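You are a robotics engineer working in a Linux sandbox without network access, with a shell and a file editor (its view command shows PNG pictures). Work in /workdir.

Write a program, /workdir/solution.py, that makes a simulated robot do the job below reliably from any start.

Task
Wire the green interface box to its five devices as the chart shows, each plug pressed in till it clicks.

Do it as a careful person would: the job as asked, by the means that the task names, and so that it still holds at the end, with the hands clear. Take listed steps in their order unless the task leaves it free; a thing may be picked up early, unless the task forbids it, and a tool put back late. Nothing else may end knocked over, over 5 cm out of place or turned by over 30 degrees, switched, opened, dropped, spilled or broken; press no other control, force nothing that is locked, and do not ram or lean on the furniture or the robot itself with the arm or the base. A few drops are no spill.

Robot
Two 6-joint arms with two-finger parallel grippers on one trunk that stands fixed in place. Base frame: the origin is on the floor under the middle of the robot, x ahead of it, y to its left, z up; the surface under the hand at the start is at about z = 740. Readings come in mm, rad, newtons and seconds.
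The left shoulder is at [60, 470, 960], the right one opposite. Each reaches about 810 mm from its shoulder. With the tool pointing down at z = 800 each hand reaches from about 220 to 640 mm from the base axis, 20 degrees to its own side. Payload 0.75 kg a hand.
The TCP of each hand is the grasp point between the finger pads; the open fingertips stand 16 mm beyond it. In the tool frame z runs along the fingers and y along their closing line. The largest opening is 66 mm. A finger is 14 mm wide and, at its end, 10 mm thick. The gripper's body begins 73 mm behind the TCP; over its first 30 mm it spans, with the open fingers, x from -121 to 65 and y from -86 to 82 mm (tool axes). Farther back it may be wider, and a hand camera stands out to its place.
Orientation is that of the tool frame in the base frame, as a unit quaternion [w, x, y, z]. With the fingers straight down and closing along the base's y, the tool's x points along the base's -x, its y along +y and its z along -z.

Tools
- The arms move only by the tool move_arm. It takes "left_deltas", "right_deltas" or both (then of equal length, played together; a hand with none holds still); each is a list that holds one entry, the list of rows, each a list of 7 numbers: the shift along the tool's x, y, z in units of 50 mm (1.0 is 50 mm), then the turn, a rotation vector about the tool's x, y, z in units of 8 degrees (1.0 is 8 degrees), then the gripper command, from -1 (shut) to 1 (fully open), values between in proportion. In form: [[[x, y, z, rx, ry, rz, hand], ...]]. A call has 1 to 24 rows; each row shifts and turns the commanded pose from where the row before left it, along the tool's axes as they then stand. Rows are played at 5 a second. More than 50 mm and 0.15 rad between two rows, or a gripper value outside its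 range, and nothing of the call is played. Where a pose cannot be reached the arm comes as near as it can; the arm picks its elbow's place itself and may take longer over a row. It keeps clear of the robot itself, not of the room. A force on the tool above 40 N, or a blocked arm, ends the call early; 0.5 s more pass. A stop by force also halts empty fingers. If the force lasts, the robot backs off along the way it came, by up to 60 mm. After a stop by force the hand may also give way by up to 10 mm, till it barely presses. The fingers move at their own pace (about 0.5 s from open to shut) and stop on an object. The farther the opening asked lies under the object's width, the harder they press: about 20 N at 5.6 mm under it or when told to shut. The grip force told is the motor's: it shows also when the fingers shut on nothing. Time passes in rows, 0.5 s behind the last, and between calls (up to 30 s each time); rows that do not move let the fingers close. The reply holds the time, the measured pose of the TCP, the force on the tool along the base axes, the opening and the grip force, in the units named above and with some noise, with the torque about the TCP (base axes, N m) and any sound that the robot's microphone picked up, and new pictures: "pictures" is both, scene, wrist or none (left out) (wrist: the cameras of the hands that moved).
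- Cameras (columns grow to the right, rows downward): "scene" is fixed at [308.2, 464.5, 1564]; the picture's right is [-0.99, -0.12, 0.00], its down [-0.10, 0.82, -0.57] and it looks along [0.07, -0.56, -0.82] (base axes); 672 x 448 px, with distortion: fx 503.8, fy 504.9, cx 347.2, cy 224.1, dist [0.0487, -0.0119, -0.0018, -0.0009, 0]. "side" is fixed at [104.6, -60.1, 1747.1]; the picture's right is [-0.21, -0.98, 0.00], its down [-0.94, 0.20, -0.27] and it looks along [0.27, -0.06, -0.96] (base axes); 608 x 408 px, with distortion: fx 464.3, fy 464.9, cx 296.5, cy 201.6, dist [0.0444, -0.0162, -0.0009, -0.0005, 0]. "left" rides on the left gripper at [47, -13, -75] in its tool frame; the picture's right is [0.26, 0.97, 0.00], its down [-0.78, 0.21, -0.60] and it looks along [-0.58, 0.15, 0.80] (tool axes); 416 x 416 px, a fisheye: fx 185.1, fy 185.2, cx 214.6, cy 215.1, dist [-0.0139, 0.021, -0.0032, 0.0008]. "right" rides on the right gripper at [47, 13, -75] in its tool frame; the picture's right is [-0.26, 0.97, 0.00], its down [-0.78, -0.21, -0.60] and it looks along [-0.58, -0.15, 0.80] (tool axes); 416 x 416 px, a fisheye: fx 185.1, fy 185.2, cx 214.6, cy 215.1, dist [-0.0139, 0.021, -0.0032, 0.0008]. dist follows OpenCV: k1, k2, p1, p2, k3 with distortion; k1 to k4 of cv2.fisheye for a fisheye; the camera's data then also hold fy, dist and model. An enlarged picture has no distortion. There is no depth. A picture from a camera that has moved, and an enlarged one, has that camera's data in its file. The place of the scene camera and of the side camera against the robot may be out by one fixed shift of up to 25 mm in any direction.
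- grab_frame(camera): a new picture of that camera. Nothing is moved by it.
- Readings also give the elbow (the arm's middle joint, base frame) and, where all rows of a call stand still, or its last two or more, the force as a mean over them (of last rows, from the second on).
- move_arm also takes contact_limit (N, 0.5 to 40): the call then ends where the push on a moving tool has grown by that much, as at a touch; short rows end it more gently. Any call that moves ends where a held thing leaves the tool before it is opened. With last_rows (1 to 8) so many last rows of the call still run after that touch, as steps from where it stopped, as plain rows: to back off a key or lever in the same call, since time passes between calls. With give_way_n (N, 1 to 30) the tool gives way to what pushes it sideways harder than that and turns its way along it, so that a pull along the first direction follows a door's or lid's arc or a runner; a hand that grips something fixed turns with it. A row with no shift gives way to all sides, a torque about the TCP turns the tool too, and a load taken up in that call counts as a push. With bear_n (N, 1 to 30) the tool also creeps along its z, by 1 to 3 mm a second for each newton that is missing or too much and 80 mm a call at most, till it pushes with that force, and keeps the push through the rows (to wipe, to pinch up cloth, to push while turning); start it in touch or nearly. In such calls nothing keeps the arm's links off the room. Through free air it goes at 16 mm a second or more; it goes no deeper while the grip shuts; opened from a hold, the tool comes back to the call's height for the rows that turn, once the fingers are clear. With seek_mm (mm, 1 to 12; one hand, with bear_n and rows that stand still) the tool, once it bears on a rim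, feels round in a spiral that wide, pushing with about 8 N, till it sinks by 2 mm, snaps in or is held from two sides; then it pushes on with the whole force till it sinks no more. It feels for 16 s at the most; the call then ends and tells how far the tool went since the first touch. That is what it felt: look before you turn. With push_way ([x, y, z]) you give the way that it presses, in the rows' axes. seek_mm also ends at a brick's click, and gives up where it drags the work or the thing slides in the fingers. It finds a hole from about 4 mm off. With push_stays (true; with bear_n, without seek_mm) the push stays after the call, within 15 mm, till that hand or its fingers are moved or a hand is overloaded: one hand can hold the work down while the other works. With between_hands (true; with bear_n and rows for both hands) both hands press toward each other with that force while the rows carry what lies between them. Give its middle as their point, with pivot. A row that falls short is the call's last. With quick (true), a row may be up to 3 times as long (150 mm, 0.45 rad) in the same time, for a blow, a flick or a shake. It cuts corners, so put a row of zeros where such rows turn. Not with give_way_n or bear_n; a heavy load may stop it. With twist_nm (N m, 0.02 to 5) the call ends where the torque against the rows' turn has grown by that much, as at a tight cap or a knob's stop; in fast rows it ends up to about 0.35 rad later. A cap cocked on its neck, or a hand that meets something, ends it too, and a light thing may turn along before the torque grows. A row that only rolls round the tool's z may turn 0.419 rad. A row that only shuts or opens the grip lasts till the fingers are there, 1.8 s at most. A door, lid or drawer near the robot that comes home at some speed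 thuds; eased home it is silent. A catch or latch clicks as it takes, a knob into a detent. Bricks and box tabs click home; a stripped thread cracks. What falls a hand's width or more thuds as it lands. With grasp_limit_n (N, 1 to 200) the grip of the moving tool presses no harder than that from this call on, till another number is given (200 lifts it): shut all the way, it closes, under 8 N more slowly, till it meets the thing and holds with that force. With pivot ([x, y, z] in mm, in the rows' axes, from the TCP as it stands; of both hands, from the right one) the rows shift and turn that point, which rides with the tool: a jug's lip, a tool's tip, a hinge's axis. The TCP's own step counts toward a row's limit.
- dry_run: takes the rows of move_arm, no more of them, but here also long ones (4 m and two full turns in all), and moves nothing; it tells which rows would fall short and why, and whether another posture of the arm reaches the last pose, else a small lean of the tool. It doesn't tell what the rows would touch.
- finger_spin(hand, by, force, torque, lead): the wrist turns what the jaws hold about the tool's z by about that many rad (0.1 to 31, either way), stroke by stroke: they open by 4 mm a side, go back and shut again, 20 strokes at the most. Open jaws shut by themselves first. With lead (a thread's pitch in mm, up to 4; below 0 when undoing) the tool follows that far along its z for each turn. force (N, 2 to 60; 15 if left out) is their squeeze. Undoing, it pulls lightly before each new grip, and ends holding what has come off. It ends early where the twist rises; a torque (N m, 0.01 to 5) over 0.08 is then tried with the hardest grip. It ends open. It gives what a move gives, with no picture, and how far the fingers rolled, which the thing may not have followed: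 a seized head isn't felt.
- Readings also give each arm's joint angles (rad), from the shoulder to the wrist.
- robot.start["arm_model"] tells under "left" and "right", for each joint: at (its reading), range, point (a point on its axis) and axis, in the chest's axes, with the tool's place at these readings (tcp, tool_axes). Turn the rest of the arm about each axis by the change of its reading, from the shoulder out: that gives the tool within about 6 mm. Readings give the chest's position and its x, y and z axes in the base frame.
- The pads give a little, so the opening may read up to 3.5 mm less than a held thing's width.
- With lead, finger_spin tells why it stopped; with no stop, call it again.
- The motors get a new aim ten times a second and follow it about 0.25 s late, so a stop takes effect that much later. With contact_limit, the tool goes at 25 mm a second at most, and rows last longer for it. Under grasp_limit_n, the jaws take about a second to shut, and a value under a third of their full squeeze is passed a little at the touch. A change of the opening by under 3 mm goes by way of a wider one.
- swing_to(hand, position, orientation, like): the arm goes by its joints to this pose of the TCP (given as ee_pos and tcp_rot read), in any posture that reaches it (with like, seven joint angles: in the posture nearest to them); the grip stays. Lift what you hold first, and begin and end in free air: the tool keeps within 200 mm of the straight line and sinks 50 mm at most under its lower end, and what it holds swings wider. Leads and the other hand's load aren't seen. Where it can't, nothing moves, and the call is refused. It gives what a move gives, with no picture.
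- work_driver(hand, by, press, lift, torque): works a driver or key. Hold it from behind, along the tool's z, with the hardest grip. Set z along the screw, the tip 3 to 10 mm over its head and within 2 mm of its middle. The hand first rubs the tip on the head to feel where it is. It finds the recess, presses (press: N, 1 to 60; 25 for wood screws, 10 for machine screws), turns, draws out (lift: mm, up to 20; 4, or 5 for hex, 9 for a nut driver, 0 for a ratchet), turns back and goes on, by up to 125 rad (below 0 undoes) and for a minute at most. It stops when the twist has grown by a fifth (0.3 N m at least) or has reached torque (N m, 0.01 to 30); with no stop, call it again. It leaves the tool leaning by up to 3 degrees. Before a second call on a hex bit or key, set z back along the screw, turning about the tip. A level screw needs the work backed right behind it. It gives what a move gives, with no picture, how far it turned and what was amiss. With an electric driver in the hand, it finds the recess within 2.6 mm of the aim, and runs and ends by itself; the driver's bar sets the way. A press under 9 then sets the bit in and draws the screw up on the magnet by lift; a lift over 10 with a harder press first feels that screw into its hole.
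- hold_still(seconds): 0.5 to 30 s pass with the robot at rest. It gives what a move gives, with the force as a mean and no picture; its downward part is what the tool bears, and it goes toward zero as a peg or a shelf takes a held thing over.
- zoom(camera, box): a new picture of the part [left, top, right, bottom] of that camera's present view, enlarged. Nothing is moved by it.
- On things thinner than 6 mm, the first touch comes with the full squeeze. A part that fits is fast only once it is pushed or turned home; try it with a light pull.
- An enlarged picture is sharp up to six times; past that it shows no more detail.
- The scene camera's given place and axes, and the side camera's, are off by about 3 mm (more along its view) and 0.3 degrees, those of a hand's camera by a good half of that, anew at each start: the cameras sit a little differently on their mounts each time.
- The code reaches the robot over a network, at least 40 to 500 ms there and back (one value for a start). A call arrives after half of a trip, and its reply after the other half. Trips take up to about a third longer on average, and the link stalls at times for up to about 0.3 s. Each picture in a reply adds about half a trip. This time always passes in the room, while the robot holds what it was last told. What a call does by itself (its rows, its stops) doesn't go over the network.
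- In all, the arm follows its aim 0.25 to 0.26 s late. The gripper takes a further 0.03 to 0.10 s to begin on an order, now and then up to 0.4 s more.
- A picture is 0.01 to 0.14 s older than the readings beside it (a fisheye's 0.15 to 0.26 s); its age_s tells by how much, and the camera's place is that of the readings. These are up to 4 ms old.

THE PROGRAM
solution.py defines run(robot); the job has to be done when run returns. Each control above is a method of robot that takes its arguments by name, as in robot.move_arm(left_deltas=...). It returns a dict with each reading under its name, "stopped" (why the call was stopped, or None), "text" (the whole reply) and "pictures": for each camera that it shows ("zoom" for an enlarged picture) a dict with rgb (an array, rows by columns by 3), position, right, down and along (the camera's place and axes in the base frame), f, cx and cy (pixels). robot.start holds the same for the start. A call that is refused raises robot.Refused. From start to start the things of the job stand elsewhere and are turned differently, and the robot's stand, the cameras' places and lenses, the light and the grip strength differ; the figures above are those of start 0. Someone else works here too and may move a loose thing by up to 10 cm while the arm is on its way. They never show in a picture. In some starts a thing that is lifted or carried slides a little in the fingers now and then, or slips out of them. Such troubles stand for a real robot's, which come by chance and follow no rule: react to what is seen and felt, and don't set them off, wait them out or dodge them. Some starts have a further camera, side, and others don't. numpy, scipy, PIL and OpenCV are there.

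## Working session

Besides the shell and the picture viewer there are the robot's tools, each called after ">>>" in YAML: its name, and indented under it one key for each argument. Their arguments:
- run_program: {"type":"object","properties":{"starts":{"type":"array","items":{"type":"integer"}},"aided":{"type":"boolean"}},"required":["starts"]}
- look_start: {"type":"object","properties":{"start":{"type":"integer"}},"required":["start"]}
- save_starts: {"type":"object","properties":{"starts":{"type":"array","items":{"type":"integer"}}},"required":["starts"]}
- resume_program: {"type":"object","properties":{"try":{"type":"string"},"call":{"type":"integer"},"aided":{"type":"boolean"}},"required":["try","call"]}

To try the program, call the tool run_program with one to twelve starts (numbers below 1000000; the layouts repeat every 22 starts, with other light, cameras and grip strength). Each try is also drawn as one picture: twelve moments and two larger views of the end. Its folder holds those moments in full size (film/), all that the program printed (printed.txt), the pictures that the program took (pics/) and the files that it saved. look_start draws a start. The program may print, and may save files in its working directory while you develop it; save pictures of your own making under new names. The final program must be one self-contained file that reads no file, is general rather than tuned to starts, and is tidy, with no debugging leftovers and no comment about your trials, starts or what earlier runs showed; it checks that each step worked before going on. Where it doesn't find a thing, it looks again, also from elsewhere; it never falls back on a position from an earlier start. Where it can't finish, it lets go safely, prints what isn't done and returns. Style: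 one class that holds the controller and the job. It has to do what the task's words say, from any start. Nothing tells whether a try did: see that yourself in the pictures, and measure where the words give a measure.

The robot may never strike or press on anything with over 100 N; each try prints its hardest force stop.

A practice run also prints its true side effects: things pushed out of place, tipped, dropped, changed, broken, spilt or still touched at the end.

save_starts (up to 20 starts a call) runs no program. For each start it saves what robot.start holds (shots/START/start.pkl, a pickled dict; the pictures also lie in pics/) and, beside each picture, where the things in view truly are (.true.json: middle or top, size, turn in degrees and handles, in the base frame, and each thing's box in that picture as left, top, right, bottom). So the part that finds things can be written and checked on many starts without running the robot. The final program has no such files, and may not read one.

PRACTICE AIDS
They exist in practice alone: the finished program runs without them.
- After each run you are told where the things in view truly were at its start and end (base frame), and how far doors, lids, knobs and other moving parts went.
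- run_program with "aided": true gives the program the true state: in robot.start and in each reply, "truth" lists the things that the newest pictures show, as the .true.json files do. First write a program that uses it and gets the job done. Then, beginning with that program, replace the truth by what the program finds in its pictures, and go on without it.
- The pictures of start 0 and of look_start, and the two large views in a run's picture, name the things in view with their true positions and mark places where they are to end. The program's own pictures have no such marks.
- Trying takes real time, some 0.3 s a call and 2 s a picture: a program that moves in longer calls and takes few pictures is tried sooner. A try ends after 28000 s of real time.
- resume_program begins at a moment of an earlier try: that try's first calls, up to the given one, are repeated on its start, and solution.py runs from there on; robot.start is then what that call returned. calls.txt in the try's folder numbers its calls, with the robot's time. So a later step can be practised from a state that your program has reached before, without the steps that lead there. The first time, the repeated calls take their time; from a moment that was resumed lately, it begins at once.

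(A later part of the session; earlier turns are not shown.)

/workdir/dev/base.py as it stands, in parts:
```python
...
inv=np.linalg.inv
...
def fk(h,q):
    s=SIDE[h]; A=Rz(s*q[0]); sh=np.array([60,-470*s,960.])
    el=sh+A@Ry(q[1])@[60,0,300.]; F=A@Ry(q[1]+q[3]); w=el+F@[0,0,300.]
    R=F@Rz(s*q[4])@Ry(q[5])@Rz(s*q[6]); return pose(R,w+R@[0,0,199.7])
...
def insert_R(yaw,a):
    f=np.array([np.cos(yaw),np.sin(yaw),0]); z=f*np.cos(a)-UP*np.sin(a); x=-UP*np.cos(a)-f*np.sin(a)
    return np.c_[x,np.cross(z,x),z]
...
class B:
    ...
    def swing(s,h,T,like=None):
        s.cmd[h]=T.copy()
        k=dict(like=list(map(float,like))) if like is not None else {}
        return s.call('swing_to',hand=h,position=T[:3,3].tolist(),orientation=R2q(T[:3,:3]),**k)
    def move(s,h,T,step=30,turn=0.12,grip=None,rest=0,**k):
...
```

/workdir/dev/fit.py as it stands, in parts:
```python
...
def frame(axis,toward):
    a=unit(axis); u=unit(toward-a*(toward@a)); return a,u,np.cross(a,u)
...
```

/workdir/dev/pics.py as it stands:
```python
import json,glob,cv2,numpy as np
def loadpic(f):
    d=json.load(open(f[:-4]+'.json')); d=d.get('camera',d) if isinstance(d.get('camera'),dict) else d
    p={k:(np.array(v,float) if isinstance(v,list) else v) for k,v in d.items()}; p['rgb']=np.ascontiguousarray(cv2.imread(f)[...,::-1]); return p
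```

View /workdir/out/a.png

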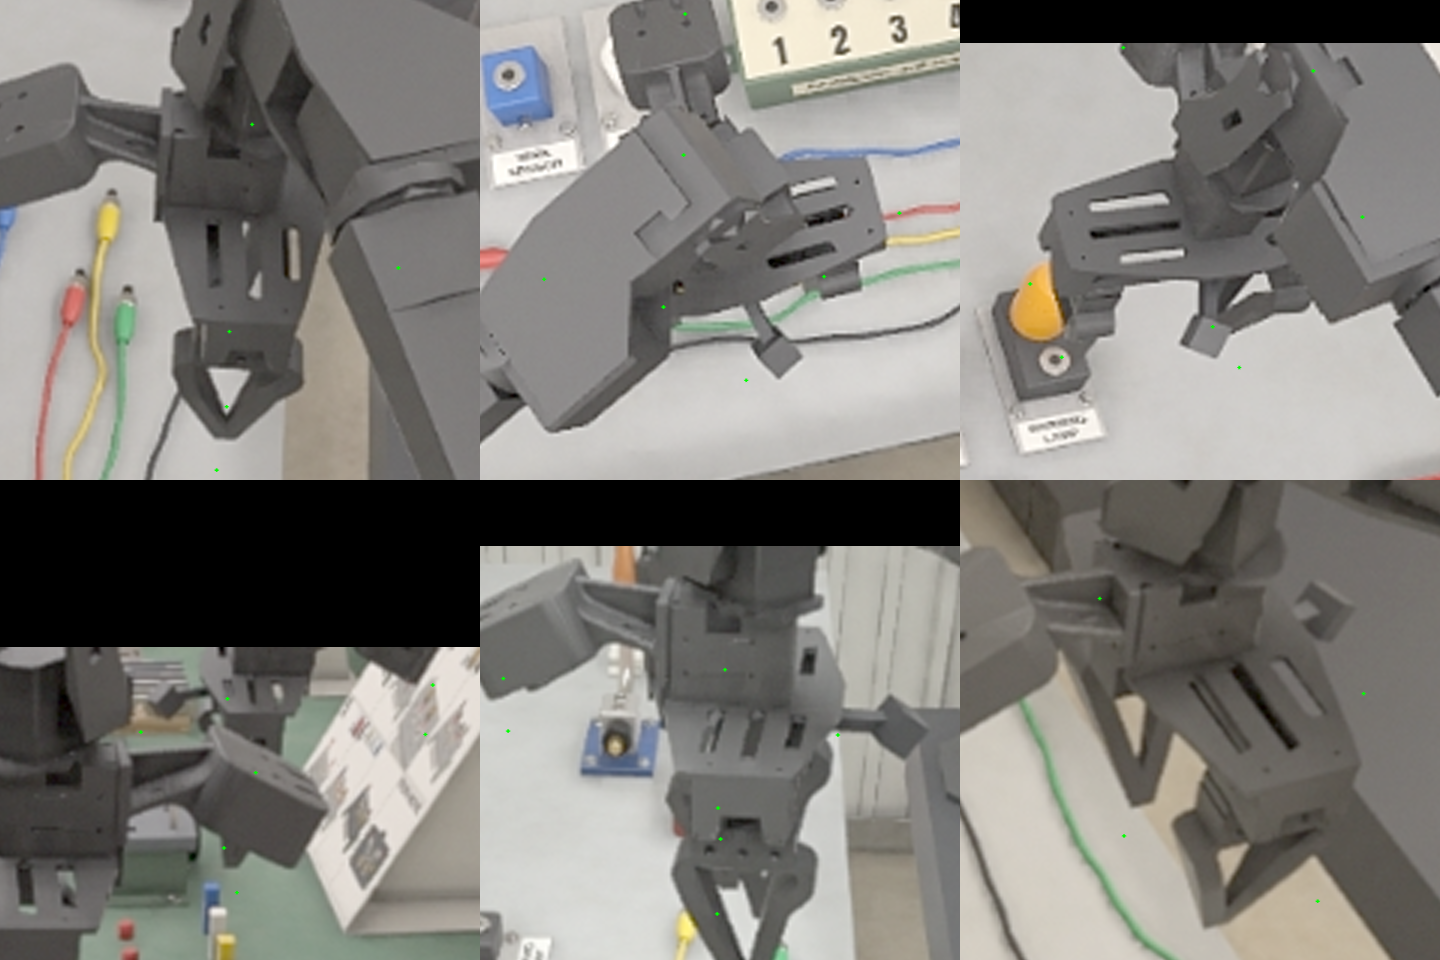

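```bash
cd /workdir; df -h . | tail -1; mkdir -p src; cat > src/a_geometry.py <<'EOF'
"""Wire the green interface box to its five devices as the chart shows.

Each plug is taken off the bench with the fingers leaning toward its tip, so that the hand's camera
sees the nose. It is turned upright, led into its socket by sight and pressed till it clicks.
Lengths are in mm and angles in rad; a pose is a 4 x 4 matrix in the base frame.
"""
import cv2
import numpy as np
from numpy.linalg import inv, norm
from scipy.spatial.transform import Rotation

BENCH = 740.0
UP = np.array([0.0, 0.0, 1.0])
SIDE = {'left': 1, 'right': -1}
DEG = np.pi / 180

# The arms. Joint vectors leave out the readings' third entry, which never moves.
JOINT_LOW = np.array([-3.054, -1.815, 0.035, -3.054, -1.833, -3.054])
JOINT_HIGH = np.array([3.054, 1.222, 3.107, 3.054, 2.199, 3.054])
STIFFNESS = np.array([140, 230, 200, 45, 130, 20]) * 1e3    # N mm / rad
DEAD_BAND = np.array([10, 26, 15, 8, 4, 12]) * 1e-3         # command lost to friction at a reversal
LEVER = np.array([600, 600, 450, 150, 220, 40])             # rough travel of a held plug per rad
HAND_OUTLINE = np.array([(x, y * side, z) for side in (1, -1) for x, y, z in (
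    (22, 86, -73), (-22, 86, -73), (22, 55, -73), (-22, 55, -73), (22, 38, -42), (-22, 38, -42),
    (65, 20, -73), (-80, 23, -80), (-121, 23, -88))], float)

# A plug: distances from the tip and radii. A socket: a metal ring round a dark hole.
NOSE_END, COLLAR_END, BODY_END, TAIL_END = 11.2, 22.2, 42.5, 53.0
NOSE_RADIUS, COLLAR_RADIUS, BODY_RADIUS, TAIL_RADIUS = 4.15, 7.5, 7.35, 4.2
GRIP_AT = 33.0
RING_RADIUS, HOLE_RADIUS, RING_HEIGHT = 10.9, 4.6, 2.8
PORT_PITCH = 44.0
PORTS = [f'port {number}' for number in range(1, 6)]
SOCKET_HEIGHT = {'gas valve': 65, 'wire sensor': 50, 'flow switch': 55, 'crash sensor': 51,
                 'warning lamp': 37, **dict.fromkeys(PORTS, 59)}

HUE = {'red': (0, 16), 'orange': (33, 12), 'yellow': (50, 15), 'green': (135, 32), 'blue': (218, 32)}
TINT = {'red': (1, -.5, -.5), 'yellow': (.5, .5, -1), 'blue': (-.8, -.2, 1), 'green': (-.7, 1, -.3),
        'black': (-.33, -.33, -.33)}


# ---------------------------------------------------------------- geometry

def unit(v):
    return np.asarray(v, float) / max(norm(v), 1e-9)


def flat(v):
    return np.array([v[0], v[1], 0.0])


def heading(angle):
    return np.array([np.cos(angle), np.sin(angle), 0.0])


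def angle_between(a, b):
    return np.arctan2(norm(np.cross(a, b)), np.dot(a, b))


def ramp(value, zero, one):
    return np.clip((value - zero) / (one - zero), 0, 1)


def rotation(vector):
    return Rotation.from_rotvec(vector).as_matrix()


def rotation_vector(matrix):
    return Rotation.from_matrix(matrix).as_rotvec()


def align(a, b):
    """The smallest rotation that turns direction a into direction b."""
    return rotation(unit(np.cross(a, b)) * angle_between(a, b))


def about_y(angle):
    c, s = np.cos(angle), np.sin(angle)
    return np.array([[c, 0, s], [0, 1, 0], [-s, 0, c]])


def about_z(angle):
    c, s = np.cos(angle), np.sin(angle)
    return np.array([[c, -s, 0], [s, c, 0], [0, 0, 1]])


def pose(turn, position):
    out = np.eye(4)
    out[:3, :3], out[:3, 3] = turn, position
    return out


def shifted(frame, shift):
    return pose(frame[:3, :3], frame[:3, 3] + shift)


def place(frame, points):
    return points @ frame[:3, :3].T + frame[:3, 3]


def facing(yaw, dip):
    """Tool axes with the fingers pointing `dip` below the level heading `yaw`, the camera beneath."""
    return about_z(yaw) @ about_y(np.pi / 2 + dip)


def forward(hand, q):
    sign = -SIDE[hand]
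    swivel = about_z(sign * q[0])
    forearm = swivel @ about_y(q[1] + q[2])
    wrist = [60, 470 * SIDE[hand], 960] + swivel @ about_y(q[1]) @ [60, 0, 300] + 300 * forearm[:, 2]
    tool = forearm @ about_z(sign * q[3]) @ about_y(q[4]) @ about_z(sign * q[5])
    return pose(tool, wrist + 199.7 * tool[:, 2])


def postures(hand, tool):
    """Joint angles for a tool pose, with the wrist bent either way. Too far, the arm is stretched."""
    sign = -SIDE[hand]
    wrist = tool[:3, 3] - 199.7 * tool[:3, 2] - [60, 470 * SIDE[hand], 960]
    upper, crank = np.hypot(60, 300), np.arctan2(60, 300)
    bend = np.arccos(np.clip((wrist @ wrist - upper ** 2 - 300 ** 2) / (600 * upper), -1, 1))
    swivel = np.arctan2(wrist[1], wrist[0])
    lean = np.arctan2(norm(wrist[:2]), wrist[2]) - np.arctan2(300 * np.sin(bend), upper + 300 * np.cos(bend))
    m = (about_z(swivel) @ about_y(lean + bend)).T @ tool[:3, :3]
    return [np.array([sign * swivel, lean - crank, bend + crank, sign * np.arctan2(way * m[1, 2], way * m[0, 2]),
                      way * np.arccos(np.clip(m[2, 2], -1, 1)), sign * np.arctan2(way * m[2, 1], -way * m[2, 0])])
            for way in (1, -1)]


def posture_near(hand, tool, q):
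    return min(postures(hand, tool), key=lambda other: abs(other - q).sum())


def leeway(q):
    """How far a posture is from the joints' stops and from a stretched elbow."""
    return min((q - JOINT_LOW).min(), (JOINT_HIGH - q).min(), q[2] - 0.4)


def jacobian(hand, q):
    """Travel of the TCP per rad of each joint, 3 x 6."""
    here = forward(hand, q)[:3, 3]
    return np.array([(forward(hand, q + step)[:3, 3] - here) / 1e-4 for step in np.eye(6) * 1e-4]).T


EOF
cat > src/b_vision.py <<'EOF'
# ---------------------------------------------------------------- finding things in a picture

def project(picture, points):
    rays = points - picture['position']
    x, y, z = rays @ picture['right'], rays @ picture['down'], rays @ picture['along']
    k = picture.get('dist')
    if picture.get('model') == 'fisheye':
        radius = np.hypot(x, y) + 1e-9
        angle = np.arctan2(radius, z)
        scale = angle * np.polyval([*k[::-1], 1], angle ** 2) / radius
    elif k is not None:
        scale = np.polyval([k[1], k[0], 1], (x * x + y * y) / z ** 2) / z
    else:
        scale = 1 / z
    return np.stack([picture['cx'] + picture['f'] * x * scale,
                     picture['cy'] + picture.get('fy', picture['f']) * y * scale], -1)


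def sample(image, pixels):
    maps = pixels.astype(np.float32).reshape(-1, pixels.shape[-2], 2)
    values = cv2.remap(image, maps[..., 0], maps[..., 1], cv2.INTER_LINEAR, borderMode=cv2.BORDER_REPLICATE)
    return values.reshape(pixels.shape[:-1] + image.shape[2:])


def inside(picture, pixels):
    rows, columns = picture['rgb'].shape[:2]
    return ((pixels > 1) & (pixels < [columns - 2, rows - 2])).all(-1)


def onto_level(picture, point, height):
    """Where the line of sight through a point meets a level plane."""
    ray = point - picture['position']
    return picture['position'] + ray * (height - picture['position'][2]) / ray[2]


def top_view(picture, centre, half, step):
    """A level patch as if seen from above: its points, their colours and which are in view."""
    xs, ys = (centre[i] + np.arange(-half[i], half[i], step) for i in (0, 1))
    points = np.stack(np.broadcast_arrays(xs[:, None], ys[None], centre[2]), -1)
    pixels, rays = project(picture, points), points - picture['position']
    seen = (rays @ picture['along'] > 0.47 * norm(rays, axis=2)) & inside(picture, pixels)
    return points, sample(picture['rgb'].astype(np.float32), pixels), seen


def grey_of(pixels):
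    """The colour of the pale, dull background, against which all other colours are judged."""
    level = pixels.mean(1)
    pale = pixels[(level >= 0.6 * np.percentile(level, 90)) & (pixels.min(1) >= 0.6 * pixels.max(1))]
    return np.median(pale if len(pale) else pixels, 0)


def colour_maps(image, grey):
    """For each colour name, how well each pixel bears it out (0 to 1)."""
    relative = ((image + 4) / (grey + 4)).astype(np.float32)
    hue, saturation, value = np.moveaxis(cv2.cvtColor(relative, cv2.COLOR_RGB2HSV), 2, 0)
    vivid = ramp(saturation, 0.2, 0.45) * ramp(value, 0.15, 0.3)
    maps = {name: vivid * ramp(abs((hue - middle + 180) % 360 - 180), 1.3 * width, 0.8 * width)
            for name, (middle, width) in HUE.items()}
    maps['black'] = ramp(value, 0.72, 0.45) * np.maximum(ramp(saturation, 0.5, 0.3), ramp(value, 0.3, 0.15))
    maps['dark'] = ramp(value, 0.85, 0.5) * np.maximum(ramp(saturation, 0.6, 0.4), ramp(value, 0.35, 0.2))
    maps['white'] = ramp(value, 0.7, 0.95) * ramp(saturation, 0.4, 0.25)
    return maps


def peaks(score, apart, least):
    """Indices of the local maxima of a map, best first."""
    top = (score >= cv2.dilate(score, np.ones((2 * apart + 1,) * 2))) & (score > least)
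    return sorted(zip(*np.nonzero(top)), key=lambda index: -score[index])


def round_about(image, radius, count=8):
    """Copies of an image, each holding the values at one spot on a circle round every pixel."""
    turns = np.arange(count) * 2 * np.pi / count
    return np.array([np.roll(image, (round(radius * np.cos(t)), round(radius * np.sin(t))), (0, 1)) for t in turns])


def ring_map(image, seen):
    """How much each pixel of a top view (1 mm a pixel) looks like the hole of a free socket."""
    grey = cv2.GaussianBlur(image.mean(2), (0, 0), 1.0)
    ring = np.sort(round_about(grey, 7.7, 12), 0)
    even = ramp(ring[1] / (ring[-2] + 1), 0.35, 0.7)
    hole = np.maximum(grey, round_about(grey, 2).mean(0))
    return np.maximum(ring[1] - hole, 0) / (ring[1] + 30) * even * round_about(seen, 10).all(0)


def find_sockets(picture, centre, half):
    """The free sockets in a picture: name -> (score, middle of the ring's top)."""
    points, image, seen = top_view(picture, centre, half, 1.0)
    if seen.sum() < 1000:
        return {}
    score, maps = ring_map(image, seen), colour_maps(image, grey_of(image[seen]))
    rings = peaks(score, 10, 0.06)[:25]
    rim = {name: np.sort(round_about(maps[name], 14, 12), 0)[3:].mean(0) for name in ('red', 'blue', 'black', 'white')}
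    orange = cv2.boxFilter(maps['orange'], -1, (141, 141), normalize=False)
    pale = [ring for ring in rings if rim['white'][ring] > 0.5]
    found = dict(zip(PORTS, port_row(pale, score)))
    ports = np.array(list(found.values())).reshape(-1, 2)
    for ring in rings:
        lamp, brass = orange[ring] > 500, brass_near(maps, ring)
        looks = {'crash sensor': rim['red'][ring], 'wire sensor': rim['blue'][ring],
                 'warning lamp': rim['black'][ring] * lamp, 'gas valve': rim['black'][ring] * (not lamp) * brass,
                 'flow switch': rim['white'][ring] * brass * (norm(ports - ring, axis=1) > 60).all()}
        name = max(looks, key=looks.get)
        if looks[name] > 0.4 and score[ring] > 0.1:
            found.setdefault(name, ring)
    return {name: (score[ring], onto_level(picture, points[ring], BENCH + SOCKET_HEIGHT[name]))
            for name, ring in found.items()}


def brass_near(maps, ring):
    row, column = ring
    window = np.s_[max(row - 60, 0):row + 25, max(column - 35, 0):column + 35]
    return np.maximum(maps['orange'][window], maps['yellow'][window]).sum() > 15


def port_row(rings, score):
    """The five evenly spaced rings that stand out best, from left to right as the robot sees them."""
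    best, best_score = [], 0
    for first in rings:
        for last in rings:
            span = np.subtract(last, first)
            if abs(norm(span) / (4 * PORT_PITCH) - 1) < 0.2 and span[1] < -abs(span[0]):
                slots = first + np.outer(np.arange(5) / 4, span)
                gaps = norm(slots[:, None] - np.array(rings), axis=2)
                row = [rings[i] for i in gaps.argmin(1)]
                weakest = min(score[ring] for ring in row)
                if gaps.min(1).max() < 6 and weakest > best_score:
                    best, best_score = row, weakest
    return best


def find_plugs(picture, colours, centre, half, step=1.5):
    """Plugs lying at about the height of `centre`: colour -> [(score, tip, direction)], best first."""
    points, image, seen = top_view(picture, centre, half, step)
    found = {colour: [] for colour in colours}
    if seen.sum() < 500:
        return found
    maps = colour_maps(image, grey_of(image[seen]))
    maps['yellow'] = np.maximum(maps['yellow'], 0.7 * maps['orange'])
    pad = int(45 / step)
    turns = np.arange(0, 360, 7.5) * DEG
    cos, sin = np.cos(turns) / step, np.sin(turns) / step

    def padded(values):
        return np.pad(cv2.GaussianBlur((values * seen).astype(np.float32), (0, 0), 1.2 / step), pad)

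    def at(values, spots):
        return np.mean([values[pad + rows[:, None] + np.rint(s * cos - t * sin).astype(int),
                               pad + columns[:, None] + np.rint(s * sin + t * cos).astype(int)] for s, t in spots], 0)

    dark = padded(maps['dark'])
    for colour in colours:
        body, other = padded(maps[colour]), padded(1 - maps[colour])
        rows, columns = np.nonzero(cv2.blur(maps[colour] * seen, (int(12 / step),) * 2) > 0.6)
        if not len(rows):
            continue
        collar = [(16, -3), (16, 0), (16, 3)]
        score = (at(body, [(s, t) for s in (-9, -3, 3, 8) for t in (-4.5, 0, 4.5)])
                 * np.minimum(*(at(other, [(s, t) for s in (-12, -4, 4, 11)]) for t in (12, -12)))
                 * at(other, collar) * (1 - 0.5 * at(dark, collar))
                 * (0.25 + 0.75 * at(dark, [(25, 0), (27, 0), (29, 0)]))
                 * (1 - 0.6 * at(dark, [(39, 0), (28, 10), (28, -10)]))
                 * (0.5 + 0.5 * at(body, [(-15, 0), (-24, 0)])))
        best = score.max(1)
        while best.max() > 0.15 and len(found[colour]) < 4:
            i = best.argmax()
            direction = heading(turns[score[i].argmax()])
            found[colour].append((float(best[i]), points[rows[i], columns[i]] + 32.5 * direction, direction))
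            best[np.hypot(rows - rows[i], columns - columns[i]) * step < 25] = 0
    return found


# ---------------------------------------------------------------- measuring things by their edges
# An outline is (points, tangents, tints): a tint is the colour change expected across the edge,
# toward its left, or zeros where any change will do.

def seen_from(axis, toward):
    """Two directions across an axis, the first one facing the viewer."""
    front = unit(toward - axis * (toward @ axis))
    return front, np.cross(axis, front)


def arc(centre, front, side, radius, turns, tint):
    turns = np.asarray(turns)[:, None]
    return (centre + radius * (front * np.cos(turns) + side * np.sin(turns)),
            side * np.cos(turns) - front * np.sin(turns), np.tile(tint, (len(turns), 1)))


def plug_outline(tip, axis, eye, colour):
    tint, dark, anything = np.array(TINT[colour]), np.array(TINT['black']), np.zeros(3)
    front, side = seen_from(axis, eye - tip)
    parts = []
    for start, end, r0, r1, count, key in ((1.5, NOSE_END - 1.5, NOSE_RADIUS, NOSE_RADIUS, 10, dark),
                                           (NOSE_END + 1, COLLAR_END - 1, COLLAR_RADIUS, COLLAR_RADIUS, 6, anything),
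                                           (COLLAR_END + 2, BODY_END - 1, BODY_RADIUS, BODY_RADIUS, 8, tint),
                                           (BODY_END, TAIL_END, BODY_RADIUS, TAIL_RADIUS, 6, tint)):
        share = (np.arange(count)[:, None] + 0.5) / count
        near = np.clip((r0 + (r1 - r0) * ((tip - eye) @ axis - start) / (end - start)) / ((eye - tip) @ front), -.9, .9)
        for way in (1, -1):
            out = front * near + way * side * np.sqrt(1 - near ** 2)
            line = out * (r1 - r0) - axis * (end - start)
            parts.append((tip - start * axis + r0 * out + share * line,
                          np.tile(way * unit(line), (count, 1)), np.tile(key, (count, 1))))
    for at, radius, turns, key in ((0, NOSE_RADIUS - 0.7, np.linspace(-1.1, 1.1, 6), dark),
                                   (NOSE_END, COLLAR_RADIUS - 0.3, np.linspace(-.45, .45, 6), -dark),
                                   (NOSE_END, COLLAR_RADIUS - 0.3, [-1.15, -.95, -.75, .75, .95, 1.15], anything),
                                   (COLLAR_END, COLLAR_RADIUS, np.linspace(-1.2, 1.2, 14), tint),
                                   (TAIL_END, TAIL_RADIUS, np.linspace(-1.1, 1.1, 4), anything)):
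        parts.append(arc(tip - at * axis, front, side, radius, turns, key))
    return [np.vstack(column) for column in zip(*parts)]


def ring_outline(centre, normal, eye):
    front, side = seen_from(normal, eye - centre)
    turns, anything = np.arange(40) * np.pi / 20, np.zeros(3)
    parts = [arc(centre, front, side, RING_RADIUS, turns, anything),
             arc(centre, front, side, HOLE_RADIUS, turns[::2], anything),
             arc(centre - RING_HEIGHT * normal, front, side, RING_RADIUS, np.linspace(-1.3, 1.3, 14), anything)]
    return [np.vstack(column) for column in zip(*parts)]


def behind_plug(points, eye, tip, axis):
    """Which points a plug hides from the eye."""
    along = np.arange(0, TAIL_END, 1.5)
    balls = tip - np.outer(along, axis) - eye
    rays = (points - eye) / norm(points - eye, axis=1, keepdims=True)
    depth = rays @ balls.T
    gap = np.sqrt(np.maximum((balls ** 2).sum(1) - depth ** 2, 0))
    radius = np.where(along < NOSE_END + 3, NOSE_RADIUS, COLLAR_RADIUS) + 0.7
    return ((gap < radius) & (along > 1) & (depth < norm(points - eye, axis=1)[:, None] + 3)).any(1)


def edge_strength(picture, pixels, normals, tints, blur):
    cache = picture.setdefault('gradients', {})
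    if blur not in cache:
        tone = cv2.GaussianBlur(np.sqrt(picture['rgb'].astype(np.float32) + 12), (0, 0), blur)
        cache[blur] = [cv2.Sobel(tone, cv2.CV_32F, i, 1 - i, borderType=cv2.BORDER_REPLICATE)
                       * (2.5 * np.hypot(blur, 0.7) / 8) for i in (1, 0)]
    gx, gy = (sample(gradient, pixels) for gradient in cache[blur])
    nx, ny = normals[:, :1].astype(np.float32), normals[:, 1:].astype(np.float32)
    across, along = gx * nx + gy * ny, gx * ny - gy * nx
    size = np.sqrt((across ** 2).mean(-1))
    squareness = size ** 2 / (size ** 2 + 2 * (along ** 2).mean(-1) + 1e-6)
    strength = np.where(tints.any(1), (across * tints.astype(np.float32)).sum(-1), size)
    return np.maximum(strength, 0) * squareness * inside(picture, pixels)


def linearised(picture, outline, x):
    """An outline in the picture: pixels, normals, tangents, tints, and pixels per unit of x."""
    points, tangents, tints = outline(x)
    pixels = project(picture, points)
    tangents = project(picture, points + 0.2 * tangents) - pixels
    tangents /= norm(tangents, axis=1, keepdims=True) + 1e-9
    slopes = np.stack([(project(picture, outline(x + step)[0]) - pixels) / 0.01 for step in np.eye(len(x)) * 0.01])
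    return pixels, np.c_[-tangents[:, 1], tangents[:, 0]], tangents, tints, slopes


def rough_fits(picture, outline, spread, keep=4):
    """A few distinct guesses for the outline's parameters, by a random search from coarse to fine."""
    random = np.random.default_rng(0)
    pixels, normals, _, tints, slopes = linearised(picture, outline, 0 * spread)
    across = (slopes * normals).sum(2)
    metric = across @ across.T / len(pixels)
    guesses = random.normal(size=(3000, len(spread))) * spread
    for blur in (4, 2, 1.2):
        if blur < 4:
            scatter = inv(metric / (1.2 * blur) ** 2 + np.diag((0.6 * spread) ** -2))
            noise = random.multivariate_normal(0 * spread, scatter, 39 * len(guesses))
            guesses = np.vstack([guesses, np.repeat(guesses, 39, 0) + noise])
        strength = edge_strength(picture, pixels + np.tensordot(guesses, slopes, 1), normals, tints, blur)
        score = (strength / (strength + 0.5)).mean(1) - 0.004 * ((guesses / spread) ** 2).sum(1)
        guesses = guesses[np.argsort(-score)[:40]]
    kept = []
    for guess in guesses:
        if len(kept) < keep and all((guess - other) @ metric @ (guess - other) > 4 for other in kept):
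            kept.append(guess)
    return kept


def refined_fit(picture, outline, x, spread):
    """Draw an outline onto the nearest edges. Gives its parameters and the share of it borne out."""
    for reach in (4, 3, 2, 2):
        pixels, normals, tangents, tints, slopes = linearised(picture, outline, x)
        slopes, offsets = (slopes * normals).sum(2).T, np.arange(-reach - 0.5, reach + 0.6, 0.5)
        profile = sum(edge_strength(picture, pixels + normals * offsets[:, None, None] + k * tangents,
                                    normals, tints, 0.9) for k in (-1.5, 0, 1.5)).T / 3
        middle = profile[:, 1:-1]
        merit = ((middle >= profile[:, 2:]) & (middle > profile[:, :-2])) * np.sqrt(middle)
        best = (merit * np.exp(-0.5 * (offsets[1:-1] / (0.8 * reach)) ** 2)).argmax(1) + 1
        before, top, after = (profile[np.arange(len(best)), best + k] for k in (-1, 0, 1))
        hit = merit.max(1) > 0
        miss = offsets[best] + hit * 0.25 * (before - after) / np.minimum(before - 2 * top + after, -1e-6)
        trust, change = hit * ramp(top, 0.08, 0.55), 0 * x
        for scale in (0.6, 0.4, 0.3, 0.3):
            weight = trust / (1 + ((miss - slopes @ change) / (scale * reach)) ** 2) ** 2 / 0.5
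            change = np.linalg.solve(slopes.T @ (slopes * weight[:, None]) + np.diag(spread ** -2),
                                     slopes.T @ (weight * miss) - x / spread ** 2)
        x = x + change
    return x, float(np.mean(trust * np.exp(-0.5 * ((miss - slopes @ change) / 0.8) ** 2)))


def fit_shape(picture, shape, point, axis, spread, pivot=0.0, visible=None):
    """Refine the place and axis of a round shape. Gives both, and the quality of the fit (0 to 1).

    spread: how far off they may be: across the line of sight, along it, and in degrees toward the
    viewer and sideways. The shape is taken to turn about a point `pivot` back along its axis.
    """
    eye, middle = picture['position'], point - pivot * axis
    sight = unit(middle - eye)
    front, side = seen_from(axis, -sight)
    shifts, turns = np.array([side, np.cross(sight, side), sight]), np.array([front, side]) * DEG
    spread = np.array([spread[0], *spread], float)

    def state(x):
        new_axis = unit(axis + x[3:] @ turns)
        return middle + x[:3] @ shifts + pivot * new_axis, new_axis

    def outline(x):
        return [column[mask] for column in shape(*state(x), eye)]

    points = shape(point, axis, eye)[0]
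    mask = inside(picture, project(picture, points)) & (visible(points) if visible else True)
    if mask.sum() < 20:
        return point, axis, 0.0
    fits = [refined_fit(picture, outline, guess, spread) for guess in rough_fits(picture, outline, spread)]
    x, quality = max(fits, key=lambda fit: fit[1] - 0.003 * ((fit[0] / spread) ** 2).sum())
    return *state(x), quality


def fit_plug(picture, colour, tip, axis, spread, visible=None):
    return fit_shape(picture, lambda *view: plug_outline(*view, colour), tip, axis, spread, 26.0, visible)


def fit_ring(picture, centre, normal, spread, visible=None):
    return fit_shape(picture, ring_outline, centre, normal, spread, 0.0, visible)


EOF
cat > dev/t10.py <<'EOF'
import sys,time,glob
exec(open('/workdir/src/a_geometry.py').read()+open('/workdir/src/b_vision.py').read())
from pics import loadpic
import base
q=np.array([.3,.2,1.2,.5,.7,-.4])
print(abs(forward('left',q)-base.fk('left',np.insert(q,2,0))).max(),abs(posture_near('right',forward('right',q),q)-q).max(),abs(facing(.3,.4)-base.insert_R(.3,.4)).max())
for s in range(2,14):
    for f in sorted(glob.glob(f'/workdir/runs/013_start{s}/pics/0*_[lr]*.png'))[2:]:
        p=loadpic(f); t=time.time(); o=find_sockets(p,np.array([530,p['position'][1],795]),(110,330))
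        print(s,f.split('/')[-1][4],' '.join(f'{k[0]+k[-1]}{v[0]*100:.0f}({v[1][0]:.0f},{v[1][1]:.0f})' for k,v in sorted(o.items(),key=lambda kv:-kv[1][1][1])),end=' | ')
    print()
print(time.time()-t)
EOF
cd dev; python3 t10.py
```

```text
/dev/vda        252G  1.7G   80G   3% /
2.2737367544323206e-13 4.440892098500626e-16 1.6653345369377348e-16
2 l fh44(554,259) ge43(540,246) | 2 r cr42(548,-360) fh51(433,-403) wp11(515,-457) | 2 l ge53(544,240) wr52(548,154) fh50(551,67) | 2 r p144(551,-50) p249(552,-92) p352(552,-134) p453(553,-178) p550(553,-222) cr54(545,-358) fh45(452,-398) wp43(537,-471) | 
3 l fh34(554,353) ge41(538,338) wr45(544,251) | 3 r cr48(540,-242) fh22(564,-324) wp38(528,-350) | 3 l ge53(541,332) wr56(544,246) fh54(548,158) | 3 r cr56(542,-246) wp57(534,-354) fh51(637,-392) | 
4 l fh32(561,359) ge40(543,343) wr42(540,257) | 4 r cr47(540,-248) fh21(611,-305) wp38(522,-354) | 4 l ge54(543,347) wr54(541,260) fh54(539,173) | 4 r cr57(541,-243) fh23(621,-301) wp55(526,-349) | 
5 l ge55(491,233) fh20(448,91) | 5 r fh19(488,18) cr44(499,-353) | 5 l wr56(491,151) fh32(505,93) | 5 r cr53(500,-357) wp44(493,-468) | 
6 l ge45(543,330) fh13(484,290) wr47(551,241) | 6 r cr37(538,-263) fh20(550,-344) wp19(513,-366) | 6 l ge54(542,327) wr58(547,239) fh58(551,149) | 6 r cr49(541,-247) wp43(520,-350) | 
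7 l ge52(543,337) wr53(539,252) fh43(498,19) | 7 r cr48(533,-263) fh25(552,-344) wp37(517,-368) | 7 l ge57(546,345) wr56(543,258) fh56(539,173) | 7 r cr55(538,-254) wp55(521,-361) | 
8 l ge52(547,396) wr54(543,309) fh52(540,224) | 8 r cr16(502,-224) fh27(553,-281) wp37(518,-306) | 8 l ge55(546,399) wr58(545,312) fh55(543,224) | 8 r cr53(534,-203) wp51(526,-310) fh55(440,-327) | 
9 l wr10(456,569) ge43(486,245) fh35(501,231) | 9 r fh21(463,-0) cr46(489,-363) | 9 l wr53(488,160) fh29(491,76) | 9 r p158(514,-47) p258(512,-90) p360(510,-133) p460(508,-176) p559(506,-220) cr59(489,-355) wp49(475,-463) | 
10 l fh11(496,339) ge48(556,328) wr51(551,239) | 10 r cr47(540,-256) fh24(574,-338) wp42(537,-366) | 10 l ge55(555,337) wr58(550,251) fh56(544,164) | 10 r cr56(542,-260) wp58(537,-371) fh43(637,-390) | 
11 l fh53(555,302) ge50(540,288) wr50(543,202) | 11 r fh19(489,44) cr42(543,-305) wp31(536,-415) | 11 l ge54(542,286) wr57(545,200) fh59(547,112) | 11 r p147(552,-3) p246(553,-44) p350(553,-86) p451(554,-128) p552(554,-172) cr57(546,-306) fh20(638,-389) wp51(538,-415) | 
12 l fh39(554,354) wp41(561,348) wr46(536,255) | 12 r cr52(546,-267) fh24(567,-351) wp52(529,-376) | 12 l ge53(540,341) wr53(539,255) fh54(538,170) | 12 r fh56(577,22) cr57(545,-255) wp58(529,-363) | 
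13 l fh38(565,349) ge45(547,334) wr49(543,248) | 13 r cr53(534,-252) fh19(568,-331) wp43(535,-361) | 13 l ge54(548,343) wr56(545,256) fh57(541,170) | 13 r cr59(538,-261) wp63(538,-372) fh31(636,-421) | 
0.24532866477966309
```

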